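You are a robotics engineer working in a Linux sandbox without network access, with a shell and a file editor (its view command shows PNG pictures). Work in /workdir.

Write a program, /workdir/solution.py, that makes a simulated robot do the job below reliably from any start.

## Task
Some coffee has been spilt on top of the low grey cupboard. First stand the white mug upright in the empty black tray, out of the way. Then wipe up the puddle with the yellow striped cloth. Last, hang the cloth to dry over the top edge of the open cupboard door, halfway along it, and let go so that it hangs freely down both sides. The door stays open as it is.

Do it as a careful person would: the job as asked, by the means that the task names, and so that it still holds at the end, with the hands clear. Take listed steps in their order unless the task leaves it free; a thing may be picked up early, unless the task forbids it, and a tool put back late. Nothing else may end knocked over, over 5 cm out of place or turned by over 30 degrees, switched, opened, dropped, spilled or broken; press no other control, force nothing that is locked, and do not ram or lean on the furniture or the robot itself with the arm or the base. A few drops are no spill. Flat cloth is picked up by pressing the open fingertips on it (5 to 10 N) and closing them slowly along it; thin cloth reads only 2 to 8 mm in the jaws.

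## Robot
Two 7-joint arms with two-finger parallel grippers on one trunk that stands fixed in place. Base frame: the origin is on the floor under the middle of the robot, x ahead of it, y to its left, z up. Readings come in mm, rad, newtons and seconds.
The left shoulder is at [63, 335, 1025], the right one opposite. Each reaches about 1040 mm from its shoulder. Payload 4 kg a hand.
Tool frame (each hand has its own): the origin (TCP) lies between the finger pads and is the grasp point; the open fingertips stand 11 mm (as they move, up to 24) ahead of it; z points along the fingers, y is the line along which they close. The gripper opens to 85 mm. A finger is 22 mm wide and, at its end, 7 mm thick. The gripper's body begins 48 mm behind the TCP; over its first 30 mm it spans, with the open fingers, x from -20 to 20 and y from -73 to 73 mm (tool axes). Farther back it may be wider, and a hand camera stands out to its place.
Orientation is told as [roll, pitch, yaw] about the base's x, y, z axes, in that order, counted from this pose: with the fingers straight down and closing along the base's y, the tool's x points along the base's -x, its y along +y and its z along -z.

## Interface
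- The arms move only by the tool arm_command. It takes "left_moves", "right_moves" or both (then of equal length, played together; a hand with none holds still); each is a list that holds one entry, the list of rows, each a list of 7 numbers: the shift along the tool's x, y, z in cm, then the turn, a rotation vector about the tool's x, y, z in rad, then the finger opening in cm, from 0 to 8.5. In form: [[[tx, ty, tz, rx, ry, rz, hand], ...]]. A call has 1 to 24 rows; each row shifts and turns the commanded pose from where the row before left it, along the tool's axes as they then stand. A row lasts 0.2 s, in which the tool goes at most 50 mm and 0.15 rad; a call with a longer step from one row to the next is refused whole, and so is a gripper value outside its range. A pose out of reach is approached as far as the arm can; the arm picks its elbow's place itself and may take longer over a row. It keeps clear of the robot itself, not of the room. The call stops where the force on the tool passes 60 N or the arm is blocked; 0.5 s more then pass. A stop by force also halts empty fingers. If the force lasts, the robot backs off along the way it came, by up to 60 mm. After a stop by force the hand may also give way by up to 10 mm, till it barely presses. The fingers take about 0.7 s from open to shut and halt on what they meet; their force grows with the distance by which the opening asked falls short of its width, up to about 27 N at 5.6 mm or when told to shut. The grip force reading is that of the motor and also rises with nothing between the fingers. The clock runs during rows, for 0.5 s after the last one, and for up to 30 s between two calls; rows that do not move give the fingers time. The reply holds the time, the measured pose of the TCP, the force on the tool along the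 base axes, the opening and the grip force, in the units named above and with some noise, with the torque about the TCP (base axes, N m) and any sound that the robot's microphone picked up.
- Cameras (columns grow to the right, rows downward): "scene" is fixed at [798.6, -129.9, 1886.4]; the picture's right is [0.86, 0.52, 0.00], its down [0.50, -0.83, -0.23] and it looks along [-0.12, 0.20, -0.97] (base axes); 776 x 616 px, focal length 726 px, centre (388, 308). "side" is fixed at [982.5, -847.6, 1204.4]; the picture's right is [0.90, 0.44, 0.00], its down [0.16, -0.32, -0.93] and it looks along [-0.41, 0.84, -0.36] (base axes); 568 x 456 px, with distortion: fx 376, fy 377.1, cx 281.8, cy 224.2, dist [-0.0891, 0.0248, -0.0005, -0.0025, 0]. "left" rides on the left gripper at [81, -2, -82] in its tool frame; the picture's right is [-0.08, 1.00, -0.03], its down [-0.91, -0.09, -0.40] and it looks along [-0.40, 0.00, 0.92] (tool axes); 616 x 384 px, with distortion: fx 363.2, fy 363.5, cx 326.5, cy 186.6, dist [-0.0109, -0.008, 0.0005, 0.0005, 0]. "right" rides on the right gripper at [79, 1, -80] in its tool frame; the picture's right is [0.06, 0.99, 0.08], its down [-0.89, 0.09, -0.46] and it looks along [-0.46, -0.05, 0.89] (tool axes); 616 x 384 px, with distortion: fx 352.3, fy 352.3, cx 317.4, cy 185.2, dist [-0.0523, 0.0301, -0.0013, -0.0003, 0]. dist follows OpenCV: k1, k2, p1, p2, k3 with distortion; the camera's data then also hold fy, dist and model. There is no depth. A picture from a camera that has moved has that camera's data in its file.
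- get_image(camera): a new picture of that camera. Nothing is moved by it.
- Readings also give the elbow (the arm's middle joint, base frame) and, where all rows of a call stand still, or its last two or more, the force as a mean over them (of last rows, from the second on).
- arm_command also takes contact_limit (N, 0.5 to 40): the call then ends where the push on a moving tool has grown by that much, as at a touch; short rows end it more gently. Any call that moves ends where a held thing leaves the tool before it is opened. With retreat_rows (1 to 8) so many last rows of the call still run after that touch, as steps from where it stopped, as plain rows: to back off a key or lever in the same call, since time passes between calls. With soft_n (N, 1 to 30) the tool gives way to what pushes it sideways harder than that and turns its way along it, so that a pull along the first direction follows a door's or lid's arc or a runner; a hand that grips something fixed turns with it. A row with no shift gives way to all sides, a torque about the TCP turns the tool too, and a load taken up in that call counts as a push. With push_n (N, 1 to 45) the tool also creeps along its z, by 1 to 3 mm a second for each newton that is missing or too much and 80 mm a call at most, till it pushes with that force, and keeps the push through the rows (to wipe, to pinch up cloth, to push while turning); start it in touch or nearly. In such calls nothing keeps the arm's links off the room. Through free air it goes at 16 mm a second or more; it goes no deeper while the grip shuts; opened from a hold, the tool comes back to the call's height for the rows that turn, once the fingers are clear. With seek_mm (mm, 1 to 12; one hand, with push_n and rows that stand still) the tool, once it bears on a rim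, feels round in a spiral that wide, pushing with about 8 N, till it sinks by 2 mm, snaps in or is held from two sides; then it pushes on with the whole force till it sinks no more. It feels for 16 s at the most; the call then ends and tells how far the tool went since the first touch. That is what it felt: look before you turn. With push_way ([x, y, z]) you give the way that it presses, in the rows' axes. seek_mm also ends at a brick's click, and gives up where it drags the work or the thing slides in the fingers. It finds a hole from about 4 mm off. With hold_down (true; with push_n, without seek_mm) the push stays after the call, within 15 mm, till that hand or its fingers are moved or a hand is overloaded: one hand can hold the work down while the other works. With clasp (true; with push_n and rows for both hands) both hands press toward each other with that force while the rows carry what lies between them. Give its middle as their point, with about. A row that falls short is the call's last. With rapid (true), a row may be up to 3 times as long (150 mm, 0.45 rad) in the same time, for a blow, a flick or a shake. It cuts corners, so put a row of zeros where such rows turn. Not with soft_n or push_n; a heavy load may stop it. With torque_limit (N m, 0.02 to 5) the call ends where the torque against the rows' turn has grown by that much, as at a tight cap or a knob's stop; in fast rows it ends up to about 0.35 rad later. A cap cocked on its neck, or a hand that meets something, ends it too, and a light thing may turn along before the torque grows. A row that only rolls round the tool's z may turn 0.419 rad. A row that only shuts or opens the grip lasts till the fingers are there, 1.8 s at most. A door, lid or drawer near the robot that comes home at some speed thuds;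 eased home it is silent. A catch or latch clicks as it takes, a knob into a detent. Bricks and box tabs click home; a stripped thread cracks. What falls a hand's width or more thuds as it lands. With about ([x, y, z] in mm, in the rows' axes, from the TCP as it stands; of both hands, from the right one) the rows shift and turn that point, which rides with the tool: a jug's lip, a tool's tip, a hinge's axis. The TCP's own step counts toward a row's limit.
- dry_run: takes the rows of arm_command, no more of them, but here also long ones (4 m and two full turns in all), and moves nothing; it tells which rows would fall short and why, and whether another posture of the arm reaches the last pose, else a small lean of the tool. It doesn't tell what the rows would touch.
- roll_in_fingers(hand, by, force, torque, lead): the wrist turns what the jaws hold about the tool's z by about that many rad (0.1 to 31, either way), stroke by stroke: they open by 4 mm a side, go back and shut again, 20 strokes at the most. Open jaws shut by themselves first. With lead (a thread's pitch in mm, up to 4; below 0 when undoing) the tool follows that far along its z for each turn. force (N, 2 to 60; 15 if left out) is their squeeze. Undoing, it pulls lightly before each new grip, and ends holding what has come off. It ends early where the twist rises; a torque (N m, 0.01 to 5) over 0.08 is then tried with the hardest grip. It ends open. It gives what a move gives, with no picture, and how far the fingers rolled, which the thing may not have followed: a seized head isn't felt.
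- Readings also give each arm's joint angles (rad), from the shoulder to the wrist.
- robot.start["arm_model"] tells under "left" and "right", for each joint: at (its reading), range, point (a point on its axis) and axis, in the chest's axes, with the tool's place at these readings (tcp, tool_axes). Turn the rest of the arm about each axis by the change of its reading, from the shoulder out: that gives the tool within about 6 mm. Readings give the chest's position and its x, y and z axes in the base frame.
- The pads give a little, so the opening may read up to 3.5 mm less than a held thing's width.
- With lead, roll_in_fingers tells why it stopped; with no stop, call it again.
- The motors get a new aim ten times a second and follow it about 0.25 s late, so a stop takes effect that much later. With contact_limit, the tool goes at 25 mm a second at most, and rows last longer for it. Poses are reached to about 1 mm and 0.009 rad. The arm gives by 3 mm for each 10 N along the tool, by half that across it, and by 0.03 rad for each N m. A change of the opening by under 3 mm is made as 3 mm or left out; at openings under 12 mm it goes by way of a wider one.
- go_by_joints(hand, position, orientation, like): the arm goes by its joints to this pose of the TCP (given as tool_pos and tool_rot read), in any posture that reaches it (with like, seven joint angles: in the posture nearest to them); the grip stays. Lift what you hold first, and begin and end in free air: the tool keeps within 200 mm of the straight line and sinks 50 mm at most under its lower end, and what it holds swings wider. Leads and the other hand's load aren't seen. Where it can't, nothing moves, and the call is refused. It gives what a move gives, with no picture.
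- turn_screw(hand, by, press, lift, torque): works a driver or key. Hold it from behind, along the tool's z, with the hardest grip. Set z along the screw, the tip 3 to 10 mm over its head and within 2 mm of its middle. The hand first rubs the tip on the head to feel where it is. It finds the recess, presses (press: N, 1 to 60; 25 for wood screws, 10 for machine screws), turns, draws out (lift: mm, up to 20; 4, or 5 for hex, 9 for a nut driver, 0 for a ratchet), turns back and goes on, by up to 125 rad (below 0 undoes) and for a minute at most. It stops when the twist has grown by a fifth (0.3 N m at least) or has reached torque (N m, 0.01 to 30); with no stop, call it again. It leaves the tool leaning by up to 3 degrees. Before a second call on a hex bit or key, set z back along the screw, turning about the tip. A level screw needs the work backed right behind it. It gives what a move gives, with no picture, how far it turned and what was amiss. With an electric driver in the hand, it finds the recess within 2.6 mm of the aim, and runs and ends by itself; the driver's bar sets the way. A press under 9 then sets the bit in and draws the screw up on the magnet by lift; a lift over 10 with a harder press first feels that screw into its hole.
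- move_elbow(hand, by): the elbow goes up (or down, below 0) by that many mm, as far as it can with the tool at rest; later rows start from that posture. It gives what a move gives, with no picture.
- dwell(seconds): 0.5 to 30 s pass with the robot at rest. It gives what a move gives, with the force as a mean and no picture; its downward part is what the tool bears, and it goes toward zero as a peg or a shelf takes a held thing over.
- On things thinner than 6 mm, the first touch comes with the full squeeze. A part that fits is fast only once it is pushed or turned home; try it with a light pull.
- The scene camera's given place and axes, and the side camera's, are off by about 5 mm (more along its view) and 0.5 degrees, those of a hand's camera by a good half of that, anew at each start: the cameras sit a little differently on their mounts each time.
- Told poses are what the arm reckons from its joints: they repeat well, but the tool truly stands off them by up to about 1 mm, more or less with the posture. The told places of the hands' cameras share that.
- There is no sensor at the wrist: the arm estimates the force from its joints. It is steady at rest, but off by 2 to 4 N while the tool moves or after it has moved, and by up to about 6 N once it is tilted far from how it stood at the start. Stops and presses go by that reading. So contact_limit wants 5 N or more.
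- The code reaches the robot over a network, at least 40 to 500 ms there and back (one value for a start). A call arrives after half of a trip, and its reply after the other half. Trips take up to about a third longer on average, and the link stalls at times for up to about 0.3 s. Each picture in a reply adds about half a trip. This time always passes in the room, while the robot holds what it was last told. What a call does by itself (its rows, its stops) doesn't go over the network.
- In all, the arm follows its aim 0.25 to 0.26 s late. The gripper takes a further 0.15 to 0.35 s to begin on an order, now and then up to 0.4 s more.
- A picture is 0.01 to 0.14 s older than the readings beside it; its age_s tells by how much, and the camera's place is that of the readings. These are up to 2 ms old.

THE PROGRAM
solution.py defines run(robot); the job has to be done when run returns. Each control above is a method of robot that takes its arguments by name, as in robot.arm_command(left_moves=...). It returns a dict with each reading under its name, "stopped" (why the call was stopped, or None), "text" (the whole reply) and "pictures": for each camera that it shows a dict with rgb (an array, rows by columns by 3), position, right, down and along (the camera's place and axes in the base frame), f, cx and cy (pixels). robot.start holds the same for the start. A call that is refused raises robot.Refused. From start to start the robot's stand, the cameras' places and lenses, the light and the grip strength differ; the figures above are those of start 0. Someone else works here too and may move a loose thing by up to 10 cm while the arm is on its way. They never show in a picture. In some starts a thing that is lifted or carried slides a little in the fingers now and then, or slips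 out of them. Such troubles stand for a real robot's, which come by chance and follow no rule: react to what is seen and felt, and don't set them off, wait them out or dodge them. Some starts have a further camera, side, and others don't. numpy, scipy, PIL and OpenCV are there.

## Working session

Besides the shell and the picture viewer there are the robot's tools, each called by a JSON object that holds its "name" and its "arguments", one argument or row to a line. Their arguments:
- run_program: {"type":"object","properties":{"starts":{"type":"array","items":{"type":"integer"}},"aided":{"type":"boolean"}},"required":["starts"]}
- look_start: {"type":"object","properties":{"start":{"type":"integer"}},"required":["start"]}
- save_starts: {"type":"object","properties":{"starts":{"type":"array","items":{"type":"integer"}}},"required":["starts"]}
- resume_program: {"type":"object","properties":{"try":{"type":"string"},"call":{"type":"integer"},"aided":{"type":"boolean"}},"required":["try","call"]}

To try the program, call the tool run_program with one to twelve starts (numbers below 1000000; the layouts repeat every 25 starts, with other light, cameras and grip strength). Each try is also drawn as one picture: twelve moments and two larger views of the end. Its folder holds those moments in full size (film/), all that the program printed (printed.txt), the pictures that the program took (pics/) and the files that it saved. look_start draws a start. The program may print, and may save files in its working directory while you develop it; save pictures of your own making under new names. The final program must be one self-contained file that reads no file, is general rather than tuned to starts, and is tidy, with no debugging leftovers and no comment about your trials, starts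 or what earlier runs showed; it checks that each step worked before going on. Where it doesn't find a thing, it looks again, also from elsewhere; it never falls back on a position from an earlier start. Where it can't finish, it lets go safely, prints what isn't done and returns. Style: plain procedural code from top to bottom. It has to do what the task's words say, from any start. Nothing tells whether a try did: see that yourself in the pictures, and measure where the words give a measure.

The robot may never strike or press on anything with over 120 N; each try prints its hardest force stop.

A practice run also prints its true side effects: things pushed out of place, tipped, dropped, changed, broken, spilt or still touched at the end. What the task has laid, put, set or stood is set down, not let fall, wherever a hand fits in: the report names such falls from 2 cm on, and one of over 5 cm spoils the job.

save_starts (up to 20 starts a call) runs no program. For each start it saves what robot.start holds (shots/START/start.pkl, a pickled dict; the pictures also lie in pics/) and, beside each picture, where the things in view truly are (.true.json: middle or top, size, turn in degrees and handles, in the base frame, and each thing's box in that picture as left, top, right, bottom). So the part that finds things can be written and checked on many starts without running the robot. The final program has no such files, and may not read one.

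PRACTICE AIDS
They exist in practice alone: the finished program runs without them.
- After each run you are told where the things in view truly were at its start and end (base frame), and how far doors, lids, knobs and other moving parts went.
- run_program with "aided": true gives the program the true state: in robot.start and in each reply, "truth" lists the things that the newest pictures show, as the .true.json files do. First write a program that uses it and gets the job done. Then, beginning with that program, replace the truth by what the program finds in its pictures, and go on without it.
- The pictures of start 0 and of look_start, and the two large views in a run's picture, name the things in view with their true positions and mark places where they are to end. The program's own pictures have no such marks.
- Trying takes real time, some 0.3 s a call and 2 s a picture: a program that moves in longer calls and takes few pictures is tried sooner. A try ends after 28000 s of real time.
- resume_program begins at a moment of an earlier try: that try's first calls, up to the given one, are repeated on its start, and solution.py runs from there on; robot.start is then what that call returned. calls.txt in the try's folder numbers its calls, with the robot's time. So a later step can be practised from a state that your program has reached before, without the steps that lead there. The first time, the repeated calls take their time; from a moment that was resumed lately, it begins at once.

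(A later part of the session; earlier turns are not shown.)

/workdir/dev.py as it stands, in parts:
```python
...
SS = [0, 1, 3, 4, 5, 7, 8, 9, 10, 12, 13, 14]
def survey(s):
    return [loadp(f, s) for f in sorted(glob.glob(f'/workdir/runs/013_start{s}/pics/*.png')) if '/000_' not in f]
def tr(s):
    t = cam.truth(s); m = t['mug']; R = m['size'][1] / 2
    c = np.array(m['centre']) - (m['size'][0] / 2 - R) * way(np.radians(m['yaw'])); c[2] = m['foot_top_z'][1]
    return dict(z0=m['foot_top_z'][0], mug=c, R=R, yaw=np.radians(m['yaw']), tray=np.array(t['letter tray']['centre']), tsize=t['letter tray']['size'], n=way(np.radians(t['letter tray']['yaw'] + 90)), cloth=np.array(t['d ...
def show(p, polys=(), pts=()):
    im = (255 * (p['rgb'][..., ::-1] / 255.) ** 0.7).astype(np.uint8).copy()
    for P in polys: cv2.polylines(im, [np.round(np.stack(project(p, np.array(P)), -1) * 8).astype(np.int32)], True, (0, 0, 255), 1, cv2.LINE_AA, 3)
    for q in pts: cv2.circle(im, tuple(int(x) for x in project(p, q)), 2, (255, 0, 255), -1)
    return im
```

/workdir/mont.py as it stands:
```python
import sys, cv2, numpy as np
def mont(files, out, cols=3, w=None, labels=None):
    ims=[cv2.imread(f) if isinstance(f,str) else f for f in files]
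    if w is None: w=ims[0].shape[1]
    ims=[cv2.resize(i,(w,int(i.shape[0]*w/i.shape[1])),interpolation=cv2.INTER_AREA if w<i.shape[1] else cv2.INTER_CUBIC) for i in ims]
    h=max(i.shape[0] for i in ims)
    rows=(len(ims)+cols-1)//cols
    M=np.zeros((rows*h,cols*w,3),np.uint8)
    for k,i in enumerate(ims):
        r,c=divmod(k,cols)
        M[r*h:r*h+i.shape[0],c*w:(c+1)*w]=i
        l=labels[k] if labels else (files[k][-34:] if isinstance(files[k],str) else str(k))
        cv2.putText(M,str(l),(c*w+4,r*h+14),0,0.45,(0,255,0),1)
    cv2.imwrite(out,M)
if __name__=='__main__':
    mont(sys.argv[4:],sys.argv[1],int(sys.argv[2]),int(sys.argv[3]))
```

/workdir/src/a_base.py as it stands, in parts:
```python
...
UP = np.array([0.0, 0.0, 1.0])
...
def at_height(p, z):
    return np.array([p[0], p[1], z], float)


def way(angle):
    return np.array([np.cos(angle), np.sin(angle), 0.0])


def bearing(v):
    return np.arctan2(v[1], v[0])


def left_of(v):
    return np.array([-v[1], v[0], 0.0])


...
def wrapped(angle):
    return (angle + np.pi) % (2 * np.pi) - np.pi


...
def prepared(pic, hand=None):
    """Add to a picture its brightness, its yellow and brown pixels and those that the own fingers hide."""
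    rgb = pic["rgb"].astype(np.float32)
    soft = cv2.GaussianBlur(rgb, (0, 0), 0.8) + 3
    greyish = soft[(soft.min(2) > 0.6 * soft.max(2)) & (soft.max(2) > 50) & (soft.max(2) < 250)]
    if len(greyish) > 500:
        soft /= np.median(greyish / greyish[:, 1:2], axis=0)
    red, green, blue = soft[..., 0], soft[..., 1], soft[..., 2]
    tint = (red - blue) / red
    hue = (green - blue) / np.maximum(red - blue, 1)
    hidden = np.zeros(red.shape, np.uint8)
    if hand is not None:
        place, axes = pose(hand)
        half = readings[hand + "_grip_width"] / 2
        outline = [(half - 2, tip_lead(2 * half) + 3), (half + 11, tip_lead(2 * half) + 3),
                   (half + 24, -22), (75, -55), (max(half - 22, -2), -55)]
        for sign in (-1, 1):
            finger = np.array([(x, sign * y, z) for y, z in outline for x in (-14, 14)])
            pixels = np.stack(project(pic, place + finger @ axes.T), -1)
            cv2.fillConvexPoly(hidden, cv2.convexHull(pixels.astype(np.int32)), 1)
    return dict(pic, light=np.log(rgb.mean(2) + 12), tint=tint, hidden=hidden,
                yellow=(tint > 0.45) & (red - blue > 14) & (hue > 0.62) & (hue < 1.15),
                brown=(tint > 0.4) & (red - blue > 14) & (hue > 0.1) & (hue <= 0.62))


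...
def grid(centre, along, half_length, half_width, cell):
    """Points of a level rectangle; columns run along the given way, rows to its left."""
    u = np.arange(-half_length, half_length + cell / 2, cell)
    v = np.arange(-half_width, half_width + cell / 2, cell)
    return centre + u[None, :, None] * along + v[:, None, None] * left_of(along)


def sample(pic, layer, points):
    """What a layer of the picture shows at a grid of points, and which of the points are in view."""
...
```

View /workdir/tmp/m1.png

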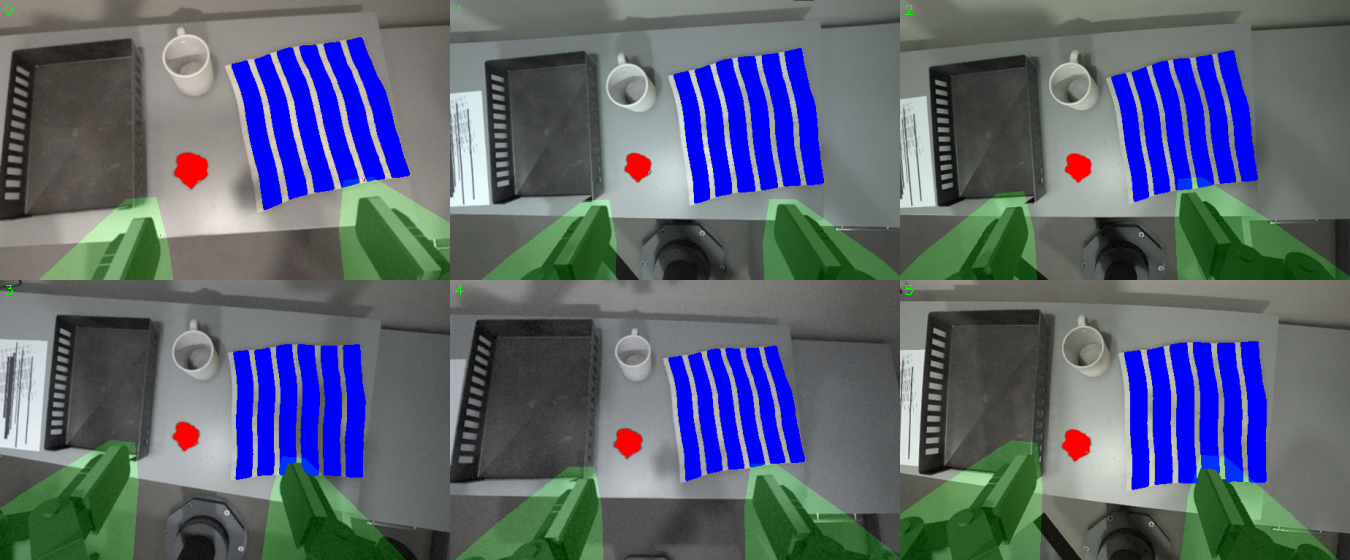

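```bash
cd /workdir; python3 - <<'E'
s=open('src/a_base.py').read()
s=s.replace("(hue > 0.62) & (hue < 1.15)","(hue > 0.55) & (hue < 1.15)").replace("(hue > 0.1) & (hue <= 0.62)","(hue > 0.1) & (hue < 0.69)")
open('src/a_base.py','w').write(s)
E
cat > src/b_vision.py <<'E'

# ---------------------------------------------------------------- finding things

def largest_blob(mask, gap):
    """The largest connected part of a mask, with gaps up to so many cells closed and holes filled."""
    disc = cv2.getStructuringElement(cv2.MORPH_ELLIPSE, (gap | 1, gap | 1))
    labels, count = ndimage.label(cv2.morphologyEx(mask.astype(np.uint8), cv2.MORPH_CLOSE, disc))
    if count == 0:
        return np.zeros(mask.shape, bool)
    return ndimage.binary_fill_holes(labels == 1 + np.argmax(np.bincount(labels.ravel())[1:]))


def find_cloth(pic, near, span=450.0):
    """The cloth as it shows on the level of near: its points, and whether all its outline is in view."""
    points = grid(near, way(0), span, span, 3.0)
    yellow, seen = sample(pic, "yellow", points)
    blob = largest_blob(ndimage.binary_opening((yellow > 0.5) & seen), 9)
    if blob.sum() * 9 < 5000:
        return None
    border = ndimage.binary_dilation(blob, iterations=2) & ~blob
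    return dict(points=points[blob], middle=points[blob].mean(0), area=blob.sum() * 9.0, cut=points[border & ~seen])


def top_height(first, second, near):
    """The level on which the coloured things of two pictures coincide."""
    def likeness(z):
        points = grid(at_height(near, z), way(0), 330, 330, 5.0)
        (a, seen_a), (b, seen_b) = sample(first, "tint", points), sample(second, "tint", points)
        a, b = np.clip(a[seen_a & seen_b] - 0.2, 0, 0.35), np.clip(b[seen_a & seen_b] - 0.2, 0, 0.35)
        return 2 * (a @ b) / (a @ a + b @ b + 10)

    rough = max(near[2] + np.arange(-120, 121, 6.0), key=likeness)
    z = max(rough + np.arange(-5, 6.0), key=likeness)
    return z if likeness(z) > 0.8 else None


def find_puddle(pics, cloth):
    """The brown patch beside the cloth on which all the pictures agree."""
    points = grid(cloth["middle"], way(0), 600, 600, 3.0)
    votes, views = np.zeros(points.shape[:2]), np.zeros(points.shape[:2])
    for pic in pics:
        brown, seen = sample(pic, "brown", points)
        votes += (brown > 0.5) & seen
        views += seen
    blob = largest_blob(ndimage.binary_opening((votes == views) & (views >= 2)), 5)
    if not 400 < blob.sum() * 9 < 30000:
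        return None
    middle = points[blob].mean(0)
    return dict(middle=middle, radius=float(np.linalg.norm(points[blob] - middle, axis=1).max()))


def find_front(pics, inside):
    """The top's front edge, between a place on the top and the robot: a point of it and the way inward."""
    depths = np.arange(-420, 0, 3.0)
    best = 0.12, None
    for angle in bearing(inside) + np.radians(np.arange(-66, 66, 0.75)):
        inward = way(angle)
        points = inside + depths[:, None, None] * inward + np.arange(-600, 601, 12.0)[:, None] * left_of(inward)
        total, count = 0.0, 0.0
        for pic in pics:
            light, seen = sample(pic, "light", points)
            both = seen[3:] & seen[:-3]
            total += (np.clip(light[3:] - light[:-3], -0.3, 0.3) * both).sum(1) / 0.3
            count += both.sum(1)
        score = ndimage.uniform_filter1d(total / np.maximum(count, 60 * len(pics)), 3)
        k = int(np.argmax(score))
        if score[k] > best[0]:
            best = score[k], dict(point=inside + (depths[k] + 4.5) * inward, inward=inward, score=score[k])
    return best[1]


def depth_on_top(front, points):
    return (points - front["point"]) @ front["inward"]


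def find_tray(pics, front, near):
    """The dark oblong with a brighter surround on all four sides."""
    cell, band = 5.0, 4
    best = 0.25, None
    for angle in bearing(front["inward"]) + np.radians(np.arange(-40, 41, 4)):
        points = grid(at_height(near, front["point"][2] + 35), way(angle), 600, 600, cell)
        layers = [sample(pic, "light", points) for pic in pics]
        views = sum(seen * 1.0 for _, seen in layers)
        light = sum((light - np.median(pic["light"])) * seen for (light, seen), pic in zip(layers, pics))
        on_top = depth_on_top(front, points) > 100
        sizes = [(int(half), int(half * 0.74)) for half in np.arange(150, 200, 10) / cell]
        for cols, rows in sizes + [size[::-1] for size in sizes]:
            steps = []
            for axis, half, box in ((1, cols, (band, 2 * rows - 5)), (0, rows, (2 * cols - 5, band))):
                weight = cv2.blur(views, box)
                mean = np.where(weight > 0.3, cv2.blur(light, box) / np.maximum(weight, 0.3), np.nan)
                for sign in (-1, 1):
                    step = np.roll(mean, sign * (half + 3), axis) - np.roll(mean, sign * (half - 3), axis)
                    steps.append(np.minimum(np.nan_to_num(step), 1.0))
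            score = (np.min(steps, axis=0) + 0.5 * np.mean(steps, axis=0)) / 1.5 * on_top
            at = np.unravel_index(np.argmax(score), score.shape)
            if score[at] > best[0]:
                best = score[at], dict(middle=points[at], axes=np.array([way(angle), left_of(way(angle))]),
                                       half=np.array([cols, rows]) * cell, score=score[at])
    return best[1]


def outside_tray(tray, point):
    """How far a point lies outside the tray's walls; below zero inside."""
    return float((np.abs(tray["axes"] @ (point - tray["middle"])) - tray["half"]).max())


def rim_score(pic, middle, radius):
    """How much of a level circle shows as a thin bright ring."""
    angles = np.arange(72) * np.pi / 36
    spokes = np.stack([np.cos(angles), np.sin(angles), 0 * angles], -1)
    light, seen = sample(pic, "light", middle + (radius + np.array([-4.5, -1, 1, 4.5]))[:, None, None] * spokes)
    ring, seen = (light[1] + light[2]) / 2, seen.all(0)
    steps = np.tanh((ring - light[0]) / 0.15) + np.tanh((ring - light[3]) / 0.15)
    return float(steps @ seen) / 2 / max(seen.sum(), 50)


def find_rim(pic, near, span, radii=(32, 35, 38, 41, 44)):
    """The mug's rim as it shows on the level of near: (middle, radius), or None."""
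    cell = 2.0
    points = grid(near, way(0), span + 50, span + 50, cell)
    light, seen = sample(pic, "light", points)
    grey = seen & (sample(pic, "tint", points)[0] < 0.3)
    ridges = []
    for angle in np.arange(12) * np.pi / 12:
        offset = 4.5 / cell * np.array([np.sin(angle), np.cos(angle)])
        beside = np.maximum(*(ndimage.shift(light, sign * offset, order=1, mode="nearest") for sign in (-1, 1)))
        ridges.append(cv2.dilate(np.tanh(np.maximum(light - beside, 0) / 0.12) * grey, np.ones((2, 2))))
    guesses = []
    for radius in radii:
        votes = sum(np.roll(ridges[k % 12], np.rint(radius / cell * way(k * np.pi / 12)[1::-1]).astype(int), (0, 1))
                    for k in range(24))
        peaks = np.argwhere(votes == ndimage.maximum_filter(votes, 15))
        guesses += [(votes[tuple(at)], *points[tuple(at)][:2], radius) for at in peaks]
    fits = []
    for guess in sorted(guesses, reverse=True)[:6]:
        first = np.array(guess[1:])
        fits.append(optimize.minimize(lambda v: -rim_score(pic, at_height(v, near[2]), v[2]), first,
                                      method="Nelder-Mead",
                                      options=dict(initial_simplex=np.vstack([first, first - 2 * np.eye(3)]),
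                                                   xatol=0.1, fatol=1e-3)))
    fit = min(fits, key=lambda f: f.fun)
    DBG[:] = sorted(round(-f.fun, 2) for f in fits)
    return (at_height(fit.x, near[2]), float(fit.x[2])) if -fit.fun > 0.45 else None


def rim_in_space(sightings):
    """Join two (picture, rim) sightings into the rim's true middle and radius; None if they disagree."""
    lines = []
    for pic, (middle, radius) in sightings:
        eye = pic["position"]
        rate = np.append(middle[:2] - eye[:2], radius) / (middle[2] - eye[2])
        lines.append((np.append(eye[:2], 0.0) - rate * eye[2], rate))
    (base_a, rate_a), (base_b, rate_b) = lines
    spread = rate_a - rate_b
    if np.linalg.norm(spread) < 0.15:
        return None
    z = (base_b - base_a) @ spread / (spread @ spread)
    a, b = base_a + z * rate_a, base_b + z * rate_b
    return (at_height(b, z), float(b[2])) if np.linalg.norm(a - b) < 6 else None


def find_handle(pics, middle, radius):
    """The bearing of the mug's handle: the bright bar that stands out from its wall."""
    def bar(angle):
        points = grid(middle - 14 * UP + (radius + 20) * way(angle), way(angle), 10, 12, 2.0)
        total = 0.0
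        for pic in pics:
            light, seen = sample(pic, "light", points)
            step = light[5:8].mean(0) - np.maximum(light[0], light[-1])
            total += np.tanh(step / 0.15) @ (seen.all(0) & (sample(pic, "tint", points)[0].max(0) < 0.4))
        return total

    return max(np.arange(90) * np.pi / 45, key=bar)


def door_evidence(pic, points, cell):
    """Where a grid whose columns run along the door shows a bright strip as wide as the door's top edge."""
    light, seen = sample(pic, "light", points)
    light = cv2.blur(light, (3, 1))
    inner, outer = int(round(5.5 / cell)), int(round(13 / cell))
    steps = [np.roll(light, sign * inner, 0) - np.roll(light, sign * outer, 0) for sign in (-1, 1)]
    seen = np.roll(seen, outer, 0) & np.roll(seen, -outer, 0)
    seen[:outer] = seen[-outer:] = False
    return np.tanh(np.array(steps) / 0.12) * seen, seen


def find_strip(pic, front, z, near, span):
    """The door's top edge as it shows on level z: where it leaves the front edge, and its bearing."""
    foot = at_height(near - depth_on_top(front, near) * front["inward"], z)
    best = 0.3, None
    for angle in bearing(-front["inward"]) + np.radians(np.arange(-50, 50.1, 0.5)):
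        points = grid(foot - 240 * front["inward"], way(angle), 190, span, 2.0)[:, ::5]
        score = door_evidence(pic, points, 2.0)[0].min(0).mean(1)
        score = ndimage.uniform_filter1d(score, 3)
        k = int(np.argmax(score))
        if score[k] > best[0]:
            best = score[k], (points[k].mean(0), angle)
    DBG[:] = [round(best[0], 2)]
    return best[1]


def find_door(pics, front, near):
    """The door's top edge from two pictures taken from either side of it."""
    guess = front["point"][2] - 25
    strips = [find_strip(pic, front, guess, near, 260) for pic in pics]
    if None in strips or abs(strips[0][1] - strips[1][1]) > 0.04:
        return None
    along = way((strips[0][1] + strips[1][1]) / 2)
    across = left_of(along)
    eyes = [pic["position"] for pic in pics]
    slopes = [(point - eye) @ across / (guess - eye[2]) for (point, _), eye in zip(strips, eyes)]
    if abs(slopes[0] - slopes[1]) < 0.15:
        return None
    lift = (strips[1][0] - strips[0][0]) @ across / (slopes[0] - slopes[1])
    point = strips[0][0] + lift * (slopes[0] * across + UP)
    hinge = point - along * depth_on_top(front, point) / (along @ front["inward"])
    points = grid(hinge + 400 * along, along, 400, 20, 2.0)
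    evidence = [door_evidence(pic, points, 2.0) for pic in pics]
    seen = sum(seen[10] * 1.0 for _, seen in evidence)
    strip = sum(steps[:, 10].min(0) for steps, _ in evidence)
    end = int(np.argmax(np.cumsum(strip - 0.35 * seen)))
    if abs(lift) > 40 or not 150 < end < 380 or not seen[end + 8]:
        return None
    return dict(middle=hinge + end * along, along=along, length=2.0 * end)

DBG = []
E
cat > t1.py <<'E'
from dev import *
np.set_printoptions(precision=1,suppress=True)
ims=[]
for s in SS:
    P=survey(s); t=tr(s); t0=time.time()
    c0=find_cloth(P[0],np.array([600,100,750.]),900)
    z=top_height(P[1],P[2],c0['middle']); cl=find_cloth(P[2],at_height(c0['middle'],z))
    pud=find_puddle(P[1:3],cl); t1=time.time(); fr=find_front(P[1:3],cl['middle']); f0=find_front(P[:1],c0['middle']); t2=time.time()
    ty=find_tray(P[1:3],fr,pud['middle']); t3=time.time()
    print(s,'dz',z-t['z0'],'pud r %.0f depth %.0f'%(pud['radius'],depth_on_top(fr,pud['middle'])),'front %.1f %.2f scene %.1f %.2f %.0f'%(np.degrees(bearing(fr['inward'])-bearing(t['n'])),fr['score'],np.degrees(bearing(f0['inward'])-bearing(t['n'])),f0['score'],depth_on_top(fr,f0['point'])),'tray',ty['axes']@(ty['middle']-t['tray']),ty['half']-np.array(t['tsize'])[1::-1]/2,'%.2f'%ty['score'],'gap %.0f'%outside_tray(ty,pud['middle']))
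    S=[];d=[]
    for p in P[1:4]:
        S.append((p,find_rim(p,pud['middle']+95*UP,400))); d.append(DBG[-1:]+[x for x in DBG if x<DBG[-1]-.05][-1:])
    t4=time.time()
    o=[]
    for a,b in((0,1),(0,2),(1,2)):
        r=rim_in_space([S[a],S[b]]) if S[a][1] and S[b][1] else None
        o.append(r and np.append(r[0]-t['mug'],r[1]-t['R']))
    print('   mug',np.array(sum(d,[]))*100,*o,'handle %.0f'%np.degrees(wrapped(find_handle(P[3:4],t['mug'],t['R']-2.5)-t['yaw'])))
    g=t['cloth'].mean(0)-135*left_of(t['n']); t5=time.time()
    D=find_door(P[4:6],fr,g); sc=DBG[0]; t6=time.time(); st=find_strip(P[0],fr,z-25,pud['middle'],800)
    print('   door',D and (D['middle'],round(D['middle'][2]-t['z0'],1),D['length']),sc,'scene',DBG,st and D and round((st[0]-D['middle'])@left_of(D['along'])), 'times',np.diff([t0,t1,t2,t3,t4,t5,t6,time.time()]))
    if D: ims.append(show(P[4],[[D['middle']+a*D['length']/2*D['along']+b*9*left_of(D['along']) for a,b in((1,1),(1,-1),(-1,-1),(-1,1))]]))
mont(ims,'tmp/m1.png',4,450)
E
python3 t1.py | sed 's/np.float64//g; s/np.float32//g; s/array//g'
```

```text
0 dz 7.0 pud r 35 depth 123 front -1.7 0.54 scene -1.5 0.79 -6 tray [8.2 6.3] [8.5 6. ] 0.83 gap 85
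   mug [94. 27. 95. 34. 95. 32.] [ 1.7 -0.5  4.4 -0.8] [-0.3 -1.3  2.5 -0.6] [-3.7 -0.8 10.5 -1.8] handle 0
   door (([ 426.7, -214.5,  679.9]), (-47.1), 528.0) 0.67 scene [(1.0)] 16 times [0.1 0.3 0.5 5.9 0.  0.3 0.5]
1 dz 6.0 pud r 32 depth 125 front -1.8 0.58 scene -1.9 0.57 -11 tray [18.5  4.9] [4.5 2.5] 0.71 gap 85
   mug [93. 29. 95. 44. 96. 45.] [ 2.1  4.1 -0.  -1. ] [ 3.9  2.9 -3.8 -0.5] [ 3.1  1.9  5.6 -2. ] handle -4
   door (([428.2, -48.6, 690.1]), (-34.9), 522.0) 0.55 scene [(0.98)] 6 times [0.1 0.2 0.5 4.6 0.  0.3 0.6]
3 dz 4.0 pud r 34 depth 125 front -2.7 0.59 scene -1.7 0.51 -81 tray [8.7 6.9] [13.   6.5] 0.72 gap 80
   mug [95. 19. 94. 39. 94. 46.] [-1.6 -0.3 -1.7 -1.4] [-2.   0.3 -0.3 -1.9] [-1.7  0.6 -3.8 -1.4] handle 3
   door (([ 451.6, -135.6,  701.2]), (-28.8), 514.0) 0.61 scene [(0.92)] -4 times [0.1 0.2 0.5 4.5 0.  0.3 0.6]
4 dz -1.0 pud r 34 depth 127 front -2.2 0.51 scene -1.3 0.75 -2 tray [13.8 12.8] [18.  10.5] 0.78 gap 90
   mug [94. 24. 94. 48. 91. 45.] [ 8.   1.7 -0.9 -0.8] [ 4.1  2.7  3.6 -1.1] [ 4.4  2.7  1.5 -0.7] handle 4
   door (([ 258.3, -515.7,  668.7]), (-56.3), 534.0) 1.0 scene [(0.71)] -3 times [0.1 0.2 0.5 4.7 0.  0.3 0.5]
5 dz 4.0 pud r 32 depth 123 front -1.6 0.57 scene -1.3 0.61 3 tray [12.4  5.1] [10.  7.] 0.84 gap 70
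   mug [91. 31. 93. 29. 95. 35.] [ 0.1 -1.7 -1.5 -1. ] [-2.  -1.5  1.6 -0.8] [-2.  -1.5  1.5 -0.8] handle 0
   door (([ 359.3, -448.1,  703. ]), (-29.0), 526.0) 0.57 scene [(0.74)] 1 times [0.1 0.3 0.5 4.7 0.  0.4 0.6]
7 dz 4.0 pud r 33 depth 122 front -3.7 0.50 scene -1.6 0.31 -84 tray [12.5  8.2] [8.  5.5] 0.68 gap 80
   mug [93. 30. 94. 35. 57. 40.] [-0.2  1.2 -1.6 -1.1] [-0.7  1.5  0.2 -1. ] [-0.5  1.8 -2.8 -0.5] handle 2
   door (([375.7, -16.7, 711.2]), (-28.8), 514.0) 0.81 scene [(0.99)] -15 times [0.1 0.3 0.5 5.  0.  0.4 0.7]
8 dz 9.0 pud r 34 depth 124 front -1.5 0.62 scene -1.1 0.68 -3 tray [9.2 1.4] [9.5 6.5] 0.83 gap 90
   mug [94. 35. 94. 48. 92. 52.] [ 4.3 -0.9  2.1 -1. ] [ 3.2 -1.5  3.7 -1.3] [ 3.4 -1.4  2.6 -1.1] handle 1
   door (([401.6, -87.5, 684. ]), (-36.0), 524.0) 0.59 scene [(0.97)] -6 times [0.1 0.3 0.5 6.1 0.  0.4 0.6]
9 dz 9.0 pud r 34 depth 121 front -1.6 0.60 scene -2.3 0.55 -23 tray [ 9.8 -3.8] [5.5 3.5] 0.89 gap 85
   mug [95. 37. 95. 39. 97. 48.] [ 5.5  0.2  2.2 -1.4] [ 3.8 -1.9  3.7 -1.6] [ 3.6 -2.1  5.5 -1.8] handle -1
   door (([452.1, -62.9, 686.2]), (-48.8), 532.0) 0.86 scene [(0.81)] 4 times [0.1 0.3 0.5 6.1 0.  0.3 0.5]
10 dz 3.0 pud r 34 depth 126 front -3.0 0.49 scene -2.0 0.52 4 tray [11.   9.8] [8. 3.] 0.70 gap 90
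   mug [93. 23. 94. 43. 94. 33.] [-1.   1.3 -0.3 -1. ] [-0.7  2.  -1.9 -1.1] [-0.8  2.  -1.7 -1.1] handle 2
   door (([443. , -58. , 678.9]), (-51.1), 518.0) 0.88 scene [(1.0)] 7 times [0.1 0.3 0.5 5.  0.  0.3 0.6]
12 dz 3.0 pud r 35 depth 126 front -2.3 0.59 scene -1.9 0.69 0 tray [14.3 14. ] [9.5 6.5] 0.76 gap 80
   mug [93. 28. 94. 50. 93. 34.] [ 5.7  3.  -0.7 -0.6] [ 3.7  2.7  0.6 -0.6] [ 3.5  2.7  2.4 -0.8] handle 4
   door (([ 232.7, -501.7,  685.5]), (-46.5), 536.0) 1.0 scene [(0.9)] -6 times [0.1 0.3 0.5 5.8 0.  0.4 0.6]
13 dz 9.0 pud r 34 depth 124 front -1.4 0.47 scene -1.9 0.70 -7 tray [9.5 8.1] [15.5 11. ] 0.74 gap 70
   mug [93. 28. 94. 39. 94. 28.] [-0.3  0.2  4.9 -0.6] [-0.9 -1.2  2.8 -0.3] [-4.1 -0.8 10.5 -1.4] handle 1
   door (([ 468.8, -218.3,  710.1]), (-27.9), 518.0) 0.7 scene [(0.97)] 0 times [0.1 0.3 0.5 5.8 0.  0.3 0.6]Traceback (most recent call last):
  File "/workdir/t1.py", line 10, in <module>
    print(s,'dz',z-t['z0'],'pud r %.0f depth %.0f'%(pud['radius'],depth_on_top(fr,pud['middle'])),'front %.1f %.2f scene %.1f %.2f %.0f'%(np.degrees(bearing(fr['inward'])-bearing(t['n'])),fr['score'],np.degrees(bearing(f0['inward'])-bearing(t['n'])),f0['score'],depth_on_top(fr,f0['point'])),'tray',ty['axes']@(ty['middle']-t['tray']),ty['half']-np.array(t['tsize'])[1::-1]/2,'%.2f'%ty['score'],'gap %.0f'%outside_tray(ty,pud['middle']))
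                                                                                                                                                                                                                                                                                                           ~~^^^^^^^^
TypeError: 'NoneType' object is not subscriptable
```

```bash
cd /workdir && ls && cat src/a_base.py
```

```text
cam.py
dev.py
lib0.py
mont.py
pics
pud.py
runs
shots
solution.py
src
start0
t1.py
tmp
"""Stand the mug in the tray, wipe up the coffee, and hang the cloth over the open door.

Lengths are in mm and angles in rad, in the robot's base frame.
"""
import cv2
import numpy as np
from scipy import ndimage, optimize
from scipy.spatial.transform import Rotation

UP = np.array([0.0, 0.0, 1.0])
FINGERS_DOWN = np.diag([-1.0, 1.0, -1.0])
HANDS = ("left", "right")
OTHER = {"left": "right", "right": "left"}
SIDE = {"left": 1.0, "right": -1.0}

# The robot's own measures.
SHOULDER = {"left": np.array([60.0, 330.0, 1025.0]), "right": np.array([60.0, -330.0, 1025.0])}
UPPER_ARM, FOREARM, WRIST_TO_TCP = 421.0, 314.0, 310.0
EASY_REACH = 690.0
SHUT_TIP = 24.0
WIDE = 85.0
PLATE_FRONT, PLATE_END = 165.0, 462.0

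# The newest readings, the opening last asked of each hand, and each hand camera's seat on its tool.
readings, opening, mount = {}, {}, {}


# ---------------------------------------------------------------- geometry

def unit(v):
    return np.asarray(v, float) / np.linalg.norm(v)


def level(v):
    return np.array([v[0], v[1], 0.0])


def at_height(p, z):
    return np.array([p[0], p[1], z], float)


def way(angle):
    return np.array([np.cos(angle), np.sin(angle), 0.0])


def bearing(v):
    return np.arctan2(v[1], v[0])


def left_of(v):
    return np.array([-v[1], v[0], 0.0])


def apart(p, q):
    return float(np.hypot(p[0] - q[0], p[1] - q[1]))


def wrapped(angle):
    return (angle + np.pi) % (2 * np.pi) - np.pi


def turn(vector):
    return Rotation.from_rotvec(vector).as_matrix()


def tool_axes(heading, lean=0.0, toward=None):
    """Fingers down with the camera on the side of heading, then the fingers leaned toward a bearing."""
    toward = heading if toward is None else toward
    return turn(-lean * left_of(way(toward))) @ turn((heading + np.pi) * UP) @ FINGERS_DOWN


def tip_lead(width):
    """How far the fingertips stand ahead of the TCP at an opening."""
    return SHUT_TIP - 13.0 * (width / WIDE) ** 2.6


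def posture(hand, place, axes):
    """Joint angles of the elbow-up posture at a pose, and by how far (in rad) it is from comfortable."""
    wrist = place - WRIST_TO_TCP * axes[:, 2] - SHOULDER[hand]
    far, out = np.linalg.norm(wrist), np.hypot(wrist[0], wrist[1])
    span = np.clip(far, 150.0, UPPER_ARM + FOREARM - 1)
    elbow = np.arccos((span ** 2 - UPPER_ARM ** 2 - FOREARM ** 2) / (2 * UPPER_ARM * FOREARM))
    pitch = np.arctan2(out, wrist[2]) - np.arctan2(FOREARM * np.sin(elbow), UPPER_ARM + FOREARM * np.cos(elbow))
    rest = (turn(bearing(wrist) * UP) @ turn([0, pitch + elbow, 0])).T @ axes @ turn(np.pi * UP)
    swing, bend = np.arctan2(rest[1, 2], rest[0, 2]), np.arccos(np.clip(rest[2, 2], -1, 1))
    roll = np.arctan2(rest[2, 1], -rest[2, 0])
    sign = SIDE[hand]
    joints = [-sign * bearing(wrist), pitch, 0.0, elbow, sign * swing, bend, sign * roll]
    excess = [(far - EASY_REACH) / 100, (230 - out) / 100, elbow - 2.3, abs(joints[0]) - 1.9,
              abs(swing) - 1.7, bend - 1.85, 0.25 - bend, abs(roll) - 2.5]
    return [float(q) for q in joints], sum(max(0.0, e) for e in excess)


def easy_axes(hand, places, heading, toward=None, leans=None):
    """The least leaned tool axes with which the arm reaches all the places comfortably."""
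    if toward is None:
        toward = bearing(np.mean(places, axis=0) - SHOULDER[hand])
    leans = np.arange(-0.8, 1.21, 0.04) if leans is None else leans

    def cost(lean):
        axes = tool_axes(heading, lean, toward)
        return 10 * max(posture(hand, p, axes)[1] for p in places) + abs(lean)

    return tool_axes(heading, min(leans, key=cost), toward)


# ---------------------------------------------------------------- moving

def pose(hand):
    axes = Rotation.from_euler("xyz", readings[hand + "_tool_rot"]).as_matrix() @ FINGERS_DOWN
    return np.array(readings[hand + "_tool_pos"], float), axes


def play(robot, hand, rows, **options):
    """Play rows in as many calls as they need; gives the reason of a stop, or None."""
    for part in np.array_split(np.array(rows, float), (len(rows) + 23) // 24):
        readings.update(robot.arm_command(**{hand + "_moves": [part.tolist()]}, **options))
        if readings["stopped"]:
            return readings["stopped"]
    return None


def follow(robot, hand, path, step=35.0, **options):
    """Go in straight lines through (place, axes) pairs, by step mm a row; gives the reason of a stop."""
    place, axes = pose(hand)
    rows = []
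    for goal, goal_axes in path:
        spin = Rotation.from_matrix(axes.T @ goal_axes).as_rotvec()
        count = int(max(np.linalg.norm(goal - place) / step, np.linalg.norm(spin) / 0.1)) + 1
        for _ in range(count):
            rows.append([*(axes.T @ (goal - place) / count / 10), *(spin / count), opening[hand] / 10])
            axes = axes @ turn(spin / count)
        place = goal
    return play(robot, hand, rows, **options)


def arrived(hand, place, axes):
    now, now_axes = pose(hand)
    return np.linalg.norm(now - place) < 12 and Rotation.from_matrix(now_axes.T @ axes).magnitude() < 0.1


def swing_to(robot, hand, place, axes):
    """Go through free air into the elbow-up posture at a pose; tells whether the hand got there."""
    orientation = Rotation.from_matrix(axes @ FINGERS_DOWN).as_euler("xyz")
    try:
        readings.update(robot.go_by_joints(hand=hand, position=place.tolist(), orientation=orientation.tolist(),
                                           like=posture(hand, place, axes)[0]))
    except robot.Refused:
        follow(robot, hand, [(place, axes)])
    return arrived(hand, place, axes)


def set_grip(robot, hand, width, rows=3):
    opening[hand] = width
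    play(robot, hand, [[0, 0, 0, 0, 0, 0, width / 10]] * rows)


def rise(robot, hand, z, step=30.0):
    """Lift the hand straight up to a height, leaning it farther if the reach asks for that."""
    place, axes = pose(hand)
    if place[2] < z - 5:
        goal = at_height(place, z)
        if np.linalg.norm(goal - WRIST_TO_TCP * axes[:, 2] - SHOULDER[hand]) > EASY_REACH + 15:
            axes = easy_axes(hand, [goal], bearing(left_of(axes[:, 1])))
        follow(robot, hand, [(goal, axes)], step)


def park(robot, hand):
    """Put the hand out of the way, high beside its own shoulder."""
    heading = 1.15 * SIDE[hand]
    swing_to(robot, hand, SHOULDER[hand] + 340 * way(heading), tool_axes(heading))


# ---------------------------------------------------------------- cameras

def prepared(pic, hand=None):
    """Add to a picture its brightness, its yellow and brown pixels and those that the own fingers hide."""
    rgb = pic["rgb"].astype(np.float32)
    soft = cv2.GaussianBlur(rgb, (0, 0), 0.8) + 3
    greyish = soft[(soft.min(2) > 0.6 * soft.max(2)) & (soft.max(2) > 50) & (soft.max(2) < 250)]
    if len(greyish) > 500:
        soft /= np.median(greyish / greyish[:, 1:2], axis=0)
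    red, green, blue = soft[..., 0], soft[..., 1], soft[..., 2]
    tint = (red - blue) / red
    hue = (green - blue) / np.maximum(red - blue, 1)
    hidden = np.zeros(red.shape, np.uint8)
    if hand is not None:
        place, axes = pose(hand)
        half = readings[hand + "_grip_width"] / 2
        outline = [(half - 2, tip_lead(2 * half) + 3), (half + 11, tip_lead(2 * half) + 3),
                   (half + 24, -22), (75, -55), (max(half - 22, -2), -55)]
        for sign in (-1, 1):
            finger = np.array([(x, sign * y, z) for y, z in outline for x in (-14, 14)])
            pixels = np.stack(project(pic, place + finger @ axes.T), -1)
            cv2.fillConvexPoly(hidden, cv2.convexHull(pixels.astype(np.int32)), 1)
    return dict(pic, light=np.log(rgb.mean(2) + 12), tint=tint, hidden=hidden,
                yellow=(tint > 0.45) & (red - blue > 14) & (hue > 0.55) & (hue < 1.15),
                brown=(tint > 0.4) & (red - blue > 14) & (hue > 0.1) & (hue < 0.69))


def picture(robot, camera):
    return prepared(robot.get_image(camera=camera)["pictures"][camera], camera if camera in HANDS else None)


def viewing_pose(hand, eye, target, along=None):
    """A comfortable pose whose camera looks from near eye at target, the picture's width lying along a way."""
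    seat, sight = mount[hand]
    inward = unit(level(SHOULDER[hand] - eye))
    best = None
    for shift in (0, 40, -40, 80, -80, 130, 180, 240, 320):
        spot = eye + shift * inward
        gaze = unit(target - spot)
        for heading in np.arange(24) * np.pi / 12 + (0.0 if along is None else bearing(along)):
            upright = tool_axes(heading)
            axis = np.cross(upright @ sight, gaze)
            lean = np.arccos(np.clip(upright @ sight @ gaze, -1, 1))
            axes = turn(lean * unit(axis + 1e-9)) @ upright
            place = spot - axes @ seat
            joints, strain = posture(hand, place, axes)
            cost = 10 * strain + abs(shift) / 100 + 0.3 * abs(joints[6]) + lean ** 2
            if along is not None:
                cost += 2.5 * (way(heading) @ along) ** 2
            if best is None or cost < best[0]:
                best = cost, place, axes
    return best[1:]


def look(robot, hand, eye, target, along=None):
    swing_to(robot, hand, *viewing_pose(hand, eye, target, along))
    return picture(robot, hand)


def project(pic, points):
    """Pixel columns and rows of points; those behind the camera or far aside land outside the picture."""
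    rel = np.asarray(points, float) - pic["position"]
    depth = np.maximum(rel @ pic["along"], 1e-3)
    x, y = np.clip(rel @ pic["right"] / depth, -1.6, 1.6), np.clip(rel @ pic["down"] / depth, -1.6, 1.6)
    k1, k2, p1, p2, k3 = pic.get("dist", np.zeros(5))
    r2 = np.minimum(x * x + y * y, 1.8)
    gain = 1 + r2 * (k1 + r2 * (k2 + r2 * k3))
    col = (x * gain + 2 * p1 * x * y + p2 * (r2 + 2 * x * x)) * pic["f"] + pic["cx"]
    row = (y * gain + p1 * (r2 + 2 * y * y) + 2 * p2 * x * y) * pic.get("fy", pic["f"]) + pic["cy"]
    return col, row


def rays(pic, cols, rows):
    matrix = np.array([[pic["f"], 0, pic["cx"]], [0, pic.get("fy", pic["f"]), pic["cy"]], [0, 0, 1]], float)
    pixels = np.stack([cols, rows], -1).astype(float).reshape(-1, 1, 2)
    flat = cv2.undistortPoints(pixels, matrix, np.asarray(pic.get("dist", np.zeros(5)), float))[:, 0]
    return flat[:, :1] * pic["right"] + flat[:, 1:] * pic["down"] + pic["along"]


def grid(centre, along, half_length, half_width, cell):
    """Points of a level rectangle; columns run along the given way, rows to its left."""
    u = np.arange(-half_length, half_length + cell / 2, cell)
    v = np.arange(-half_width, half_width + cell / 2, cell)
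    return centre + u[None, :, None] * along + v[:, None, None] * left_of(along)


def sample(pic, layer, points):
    """What a layer of the picture shows at a grid of points, and which of the points are in view."""
    image = pic[layer].astype(np.float32)
    col, row = (pixel.astype(np.float32) for pixel in project(pic, points))
    seen = (col > 1) & (col < image.shape[1] - 2) & (row > 1) & (row < image.shape[0] - 2)
    values = cv2.remap(image, col, row, cv2.INTER_LINEAR, borderMode=cv2.BORDER_REPLICATE)
    return values, seen & (cv2.remap(pic["hidden"], col, row, cv2.INTER_NEAREST) == 0)
```

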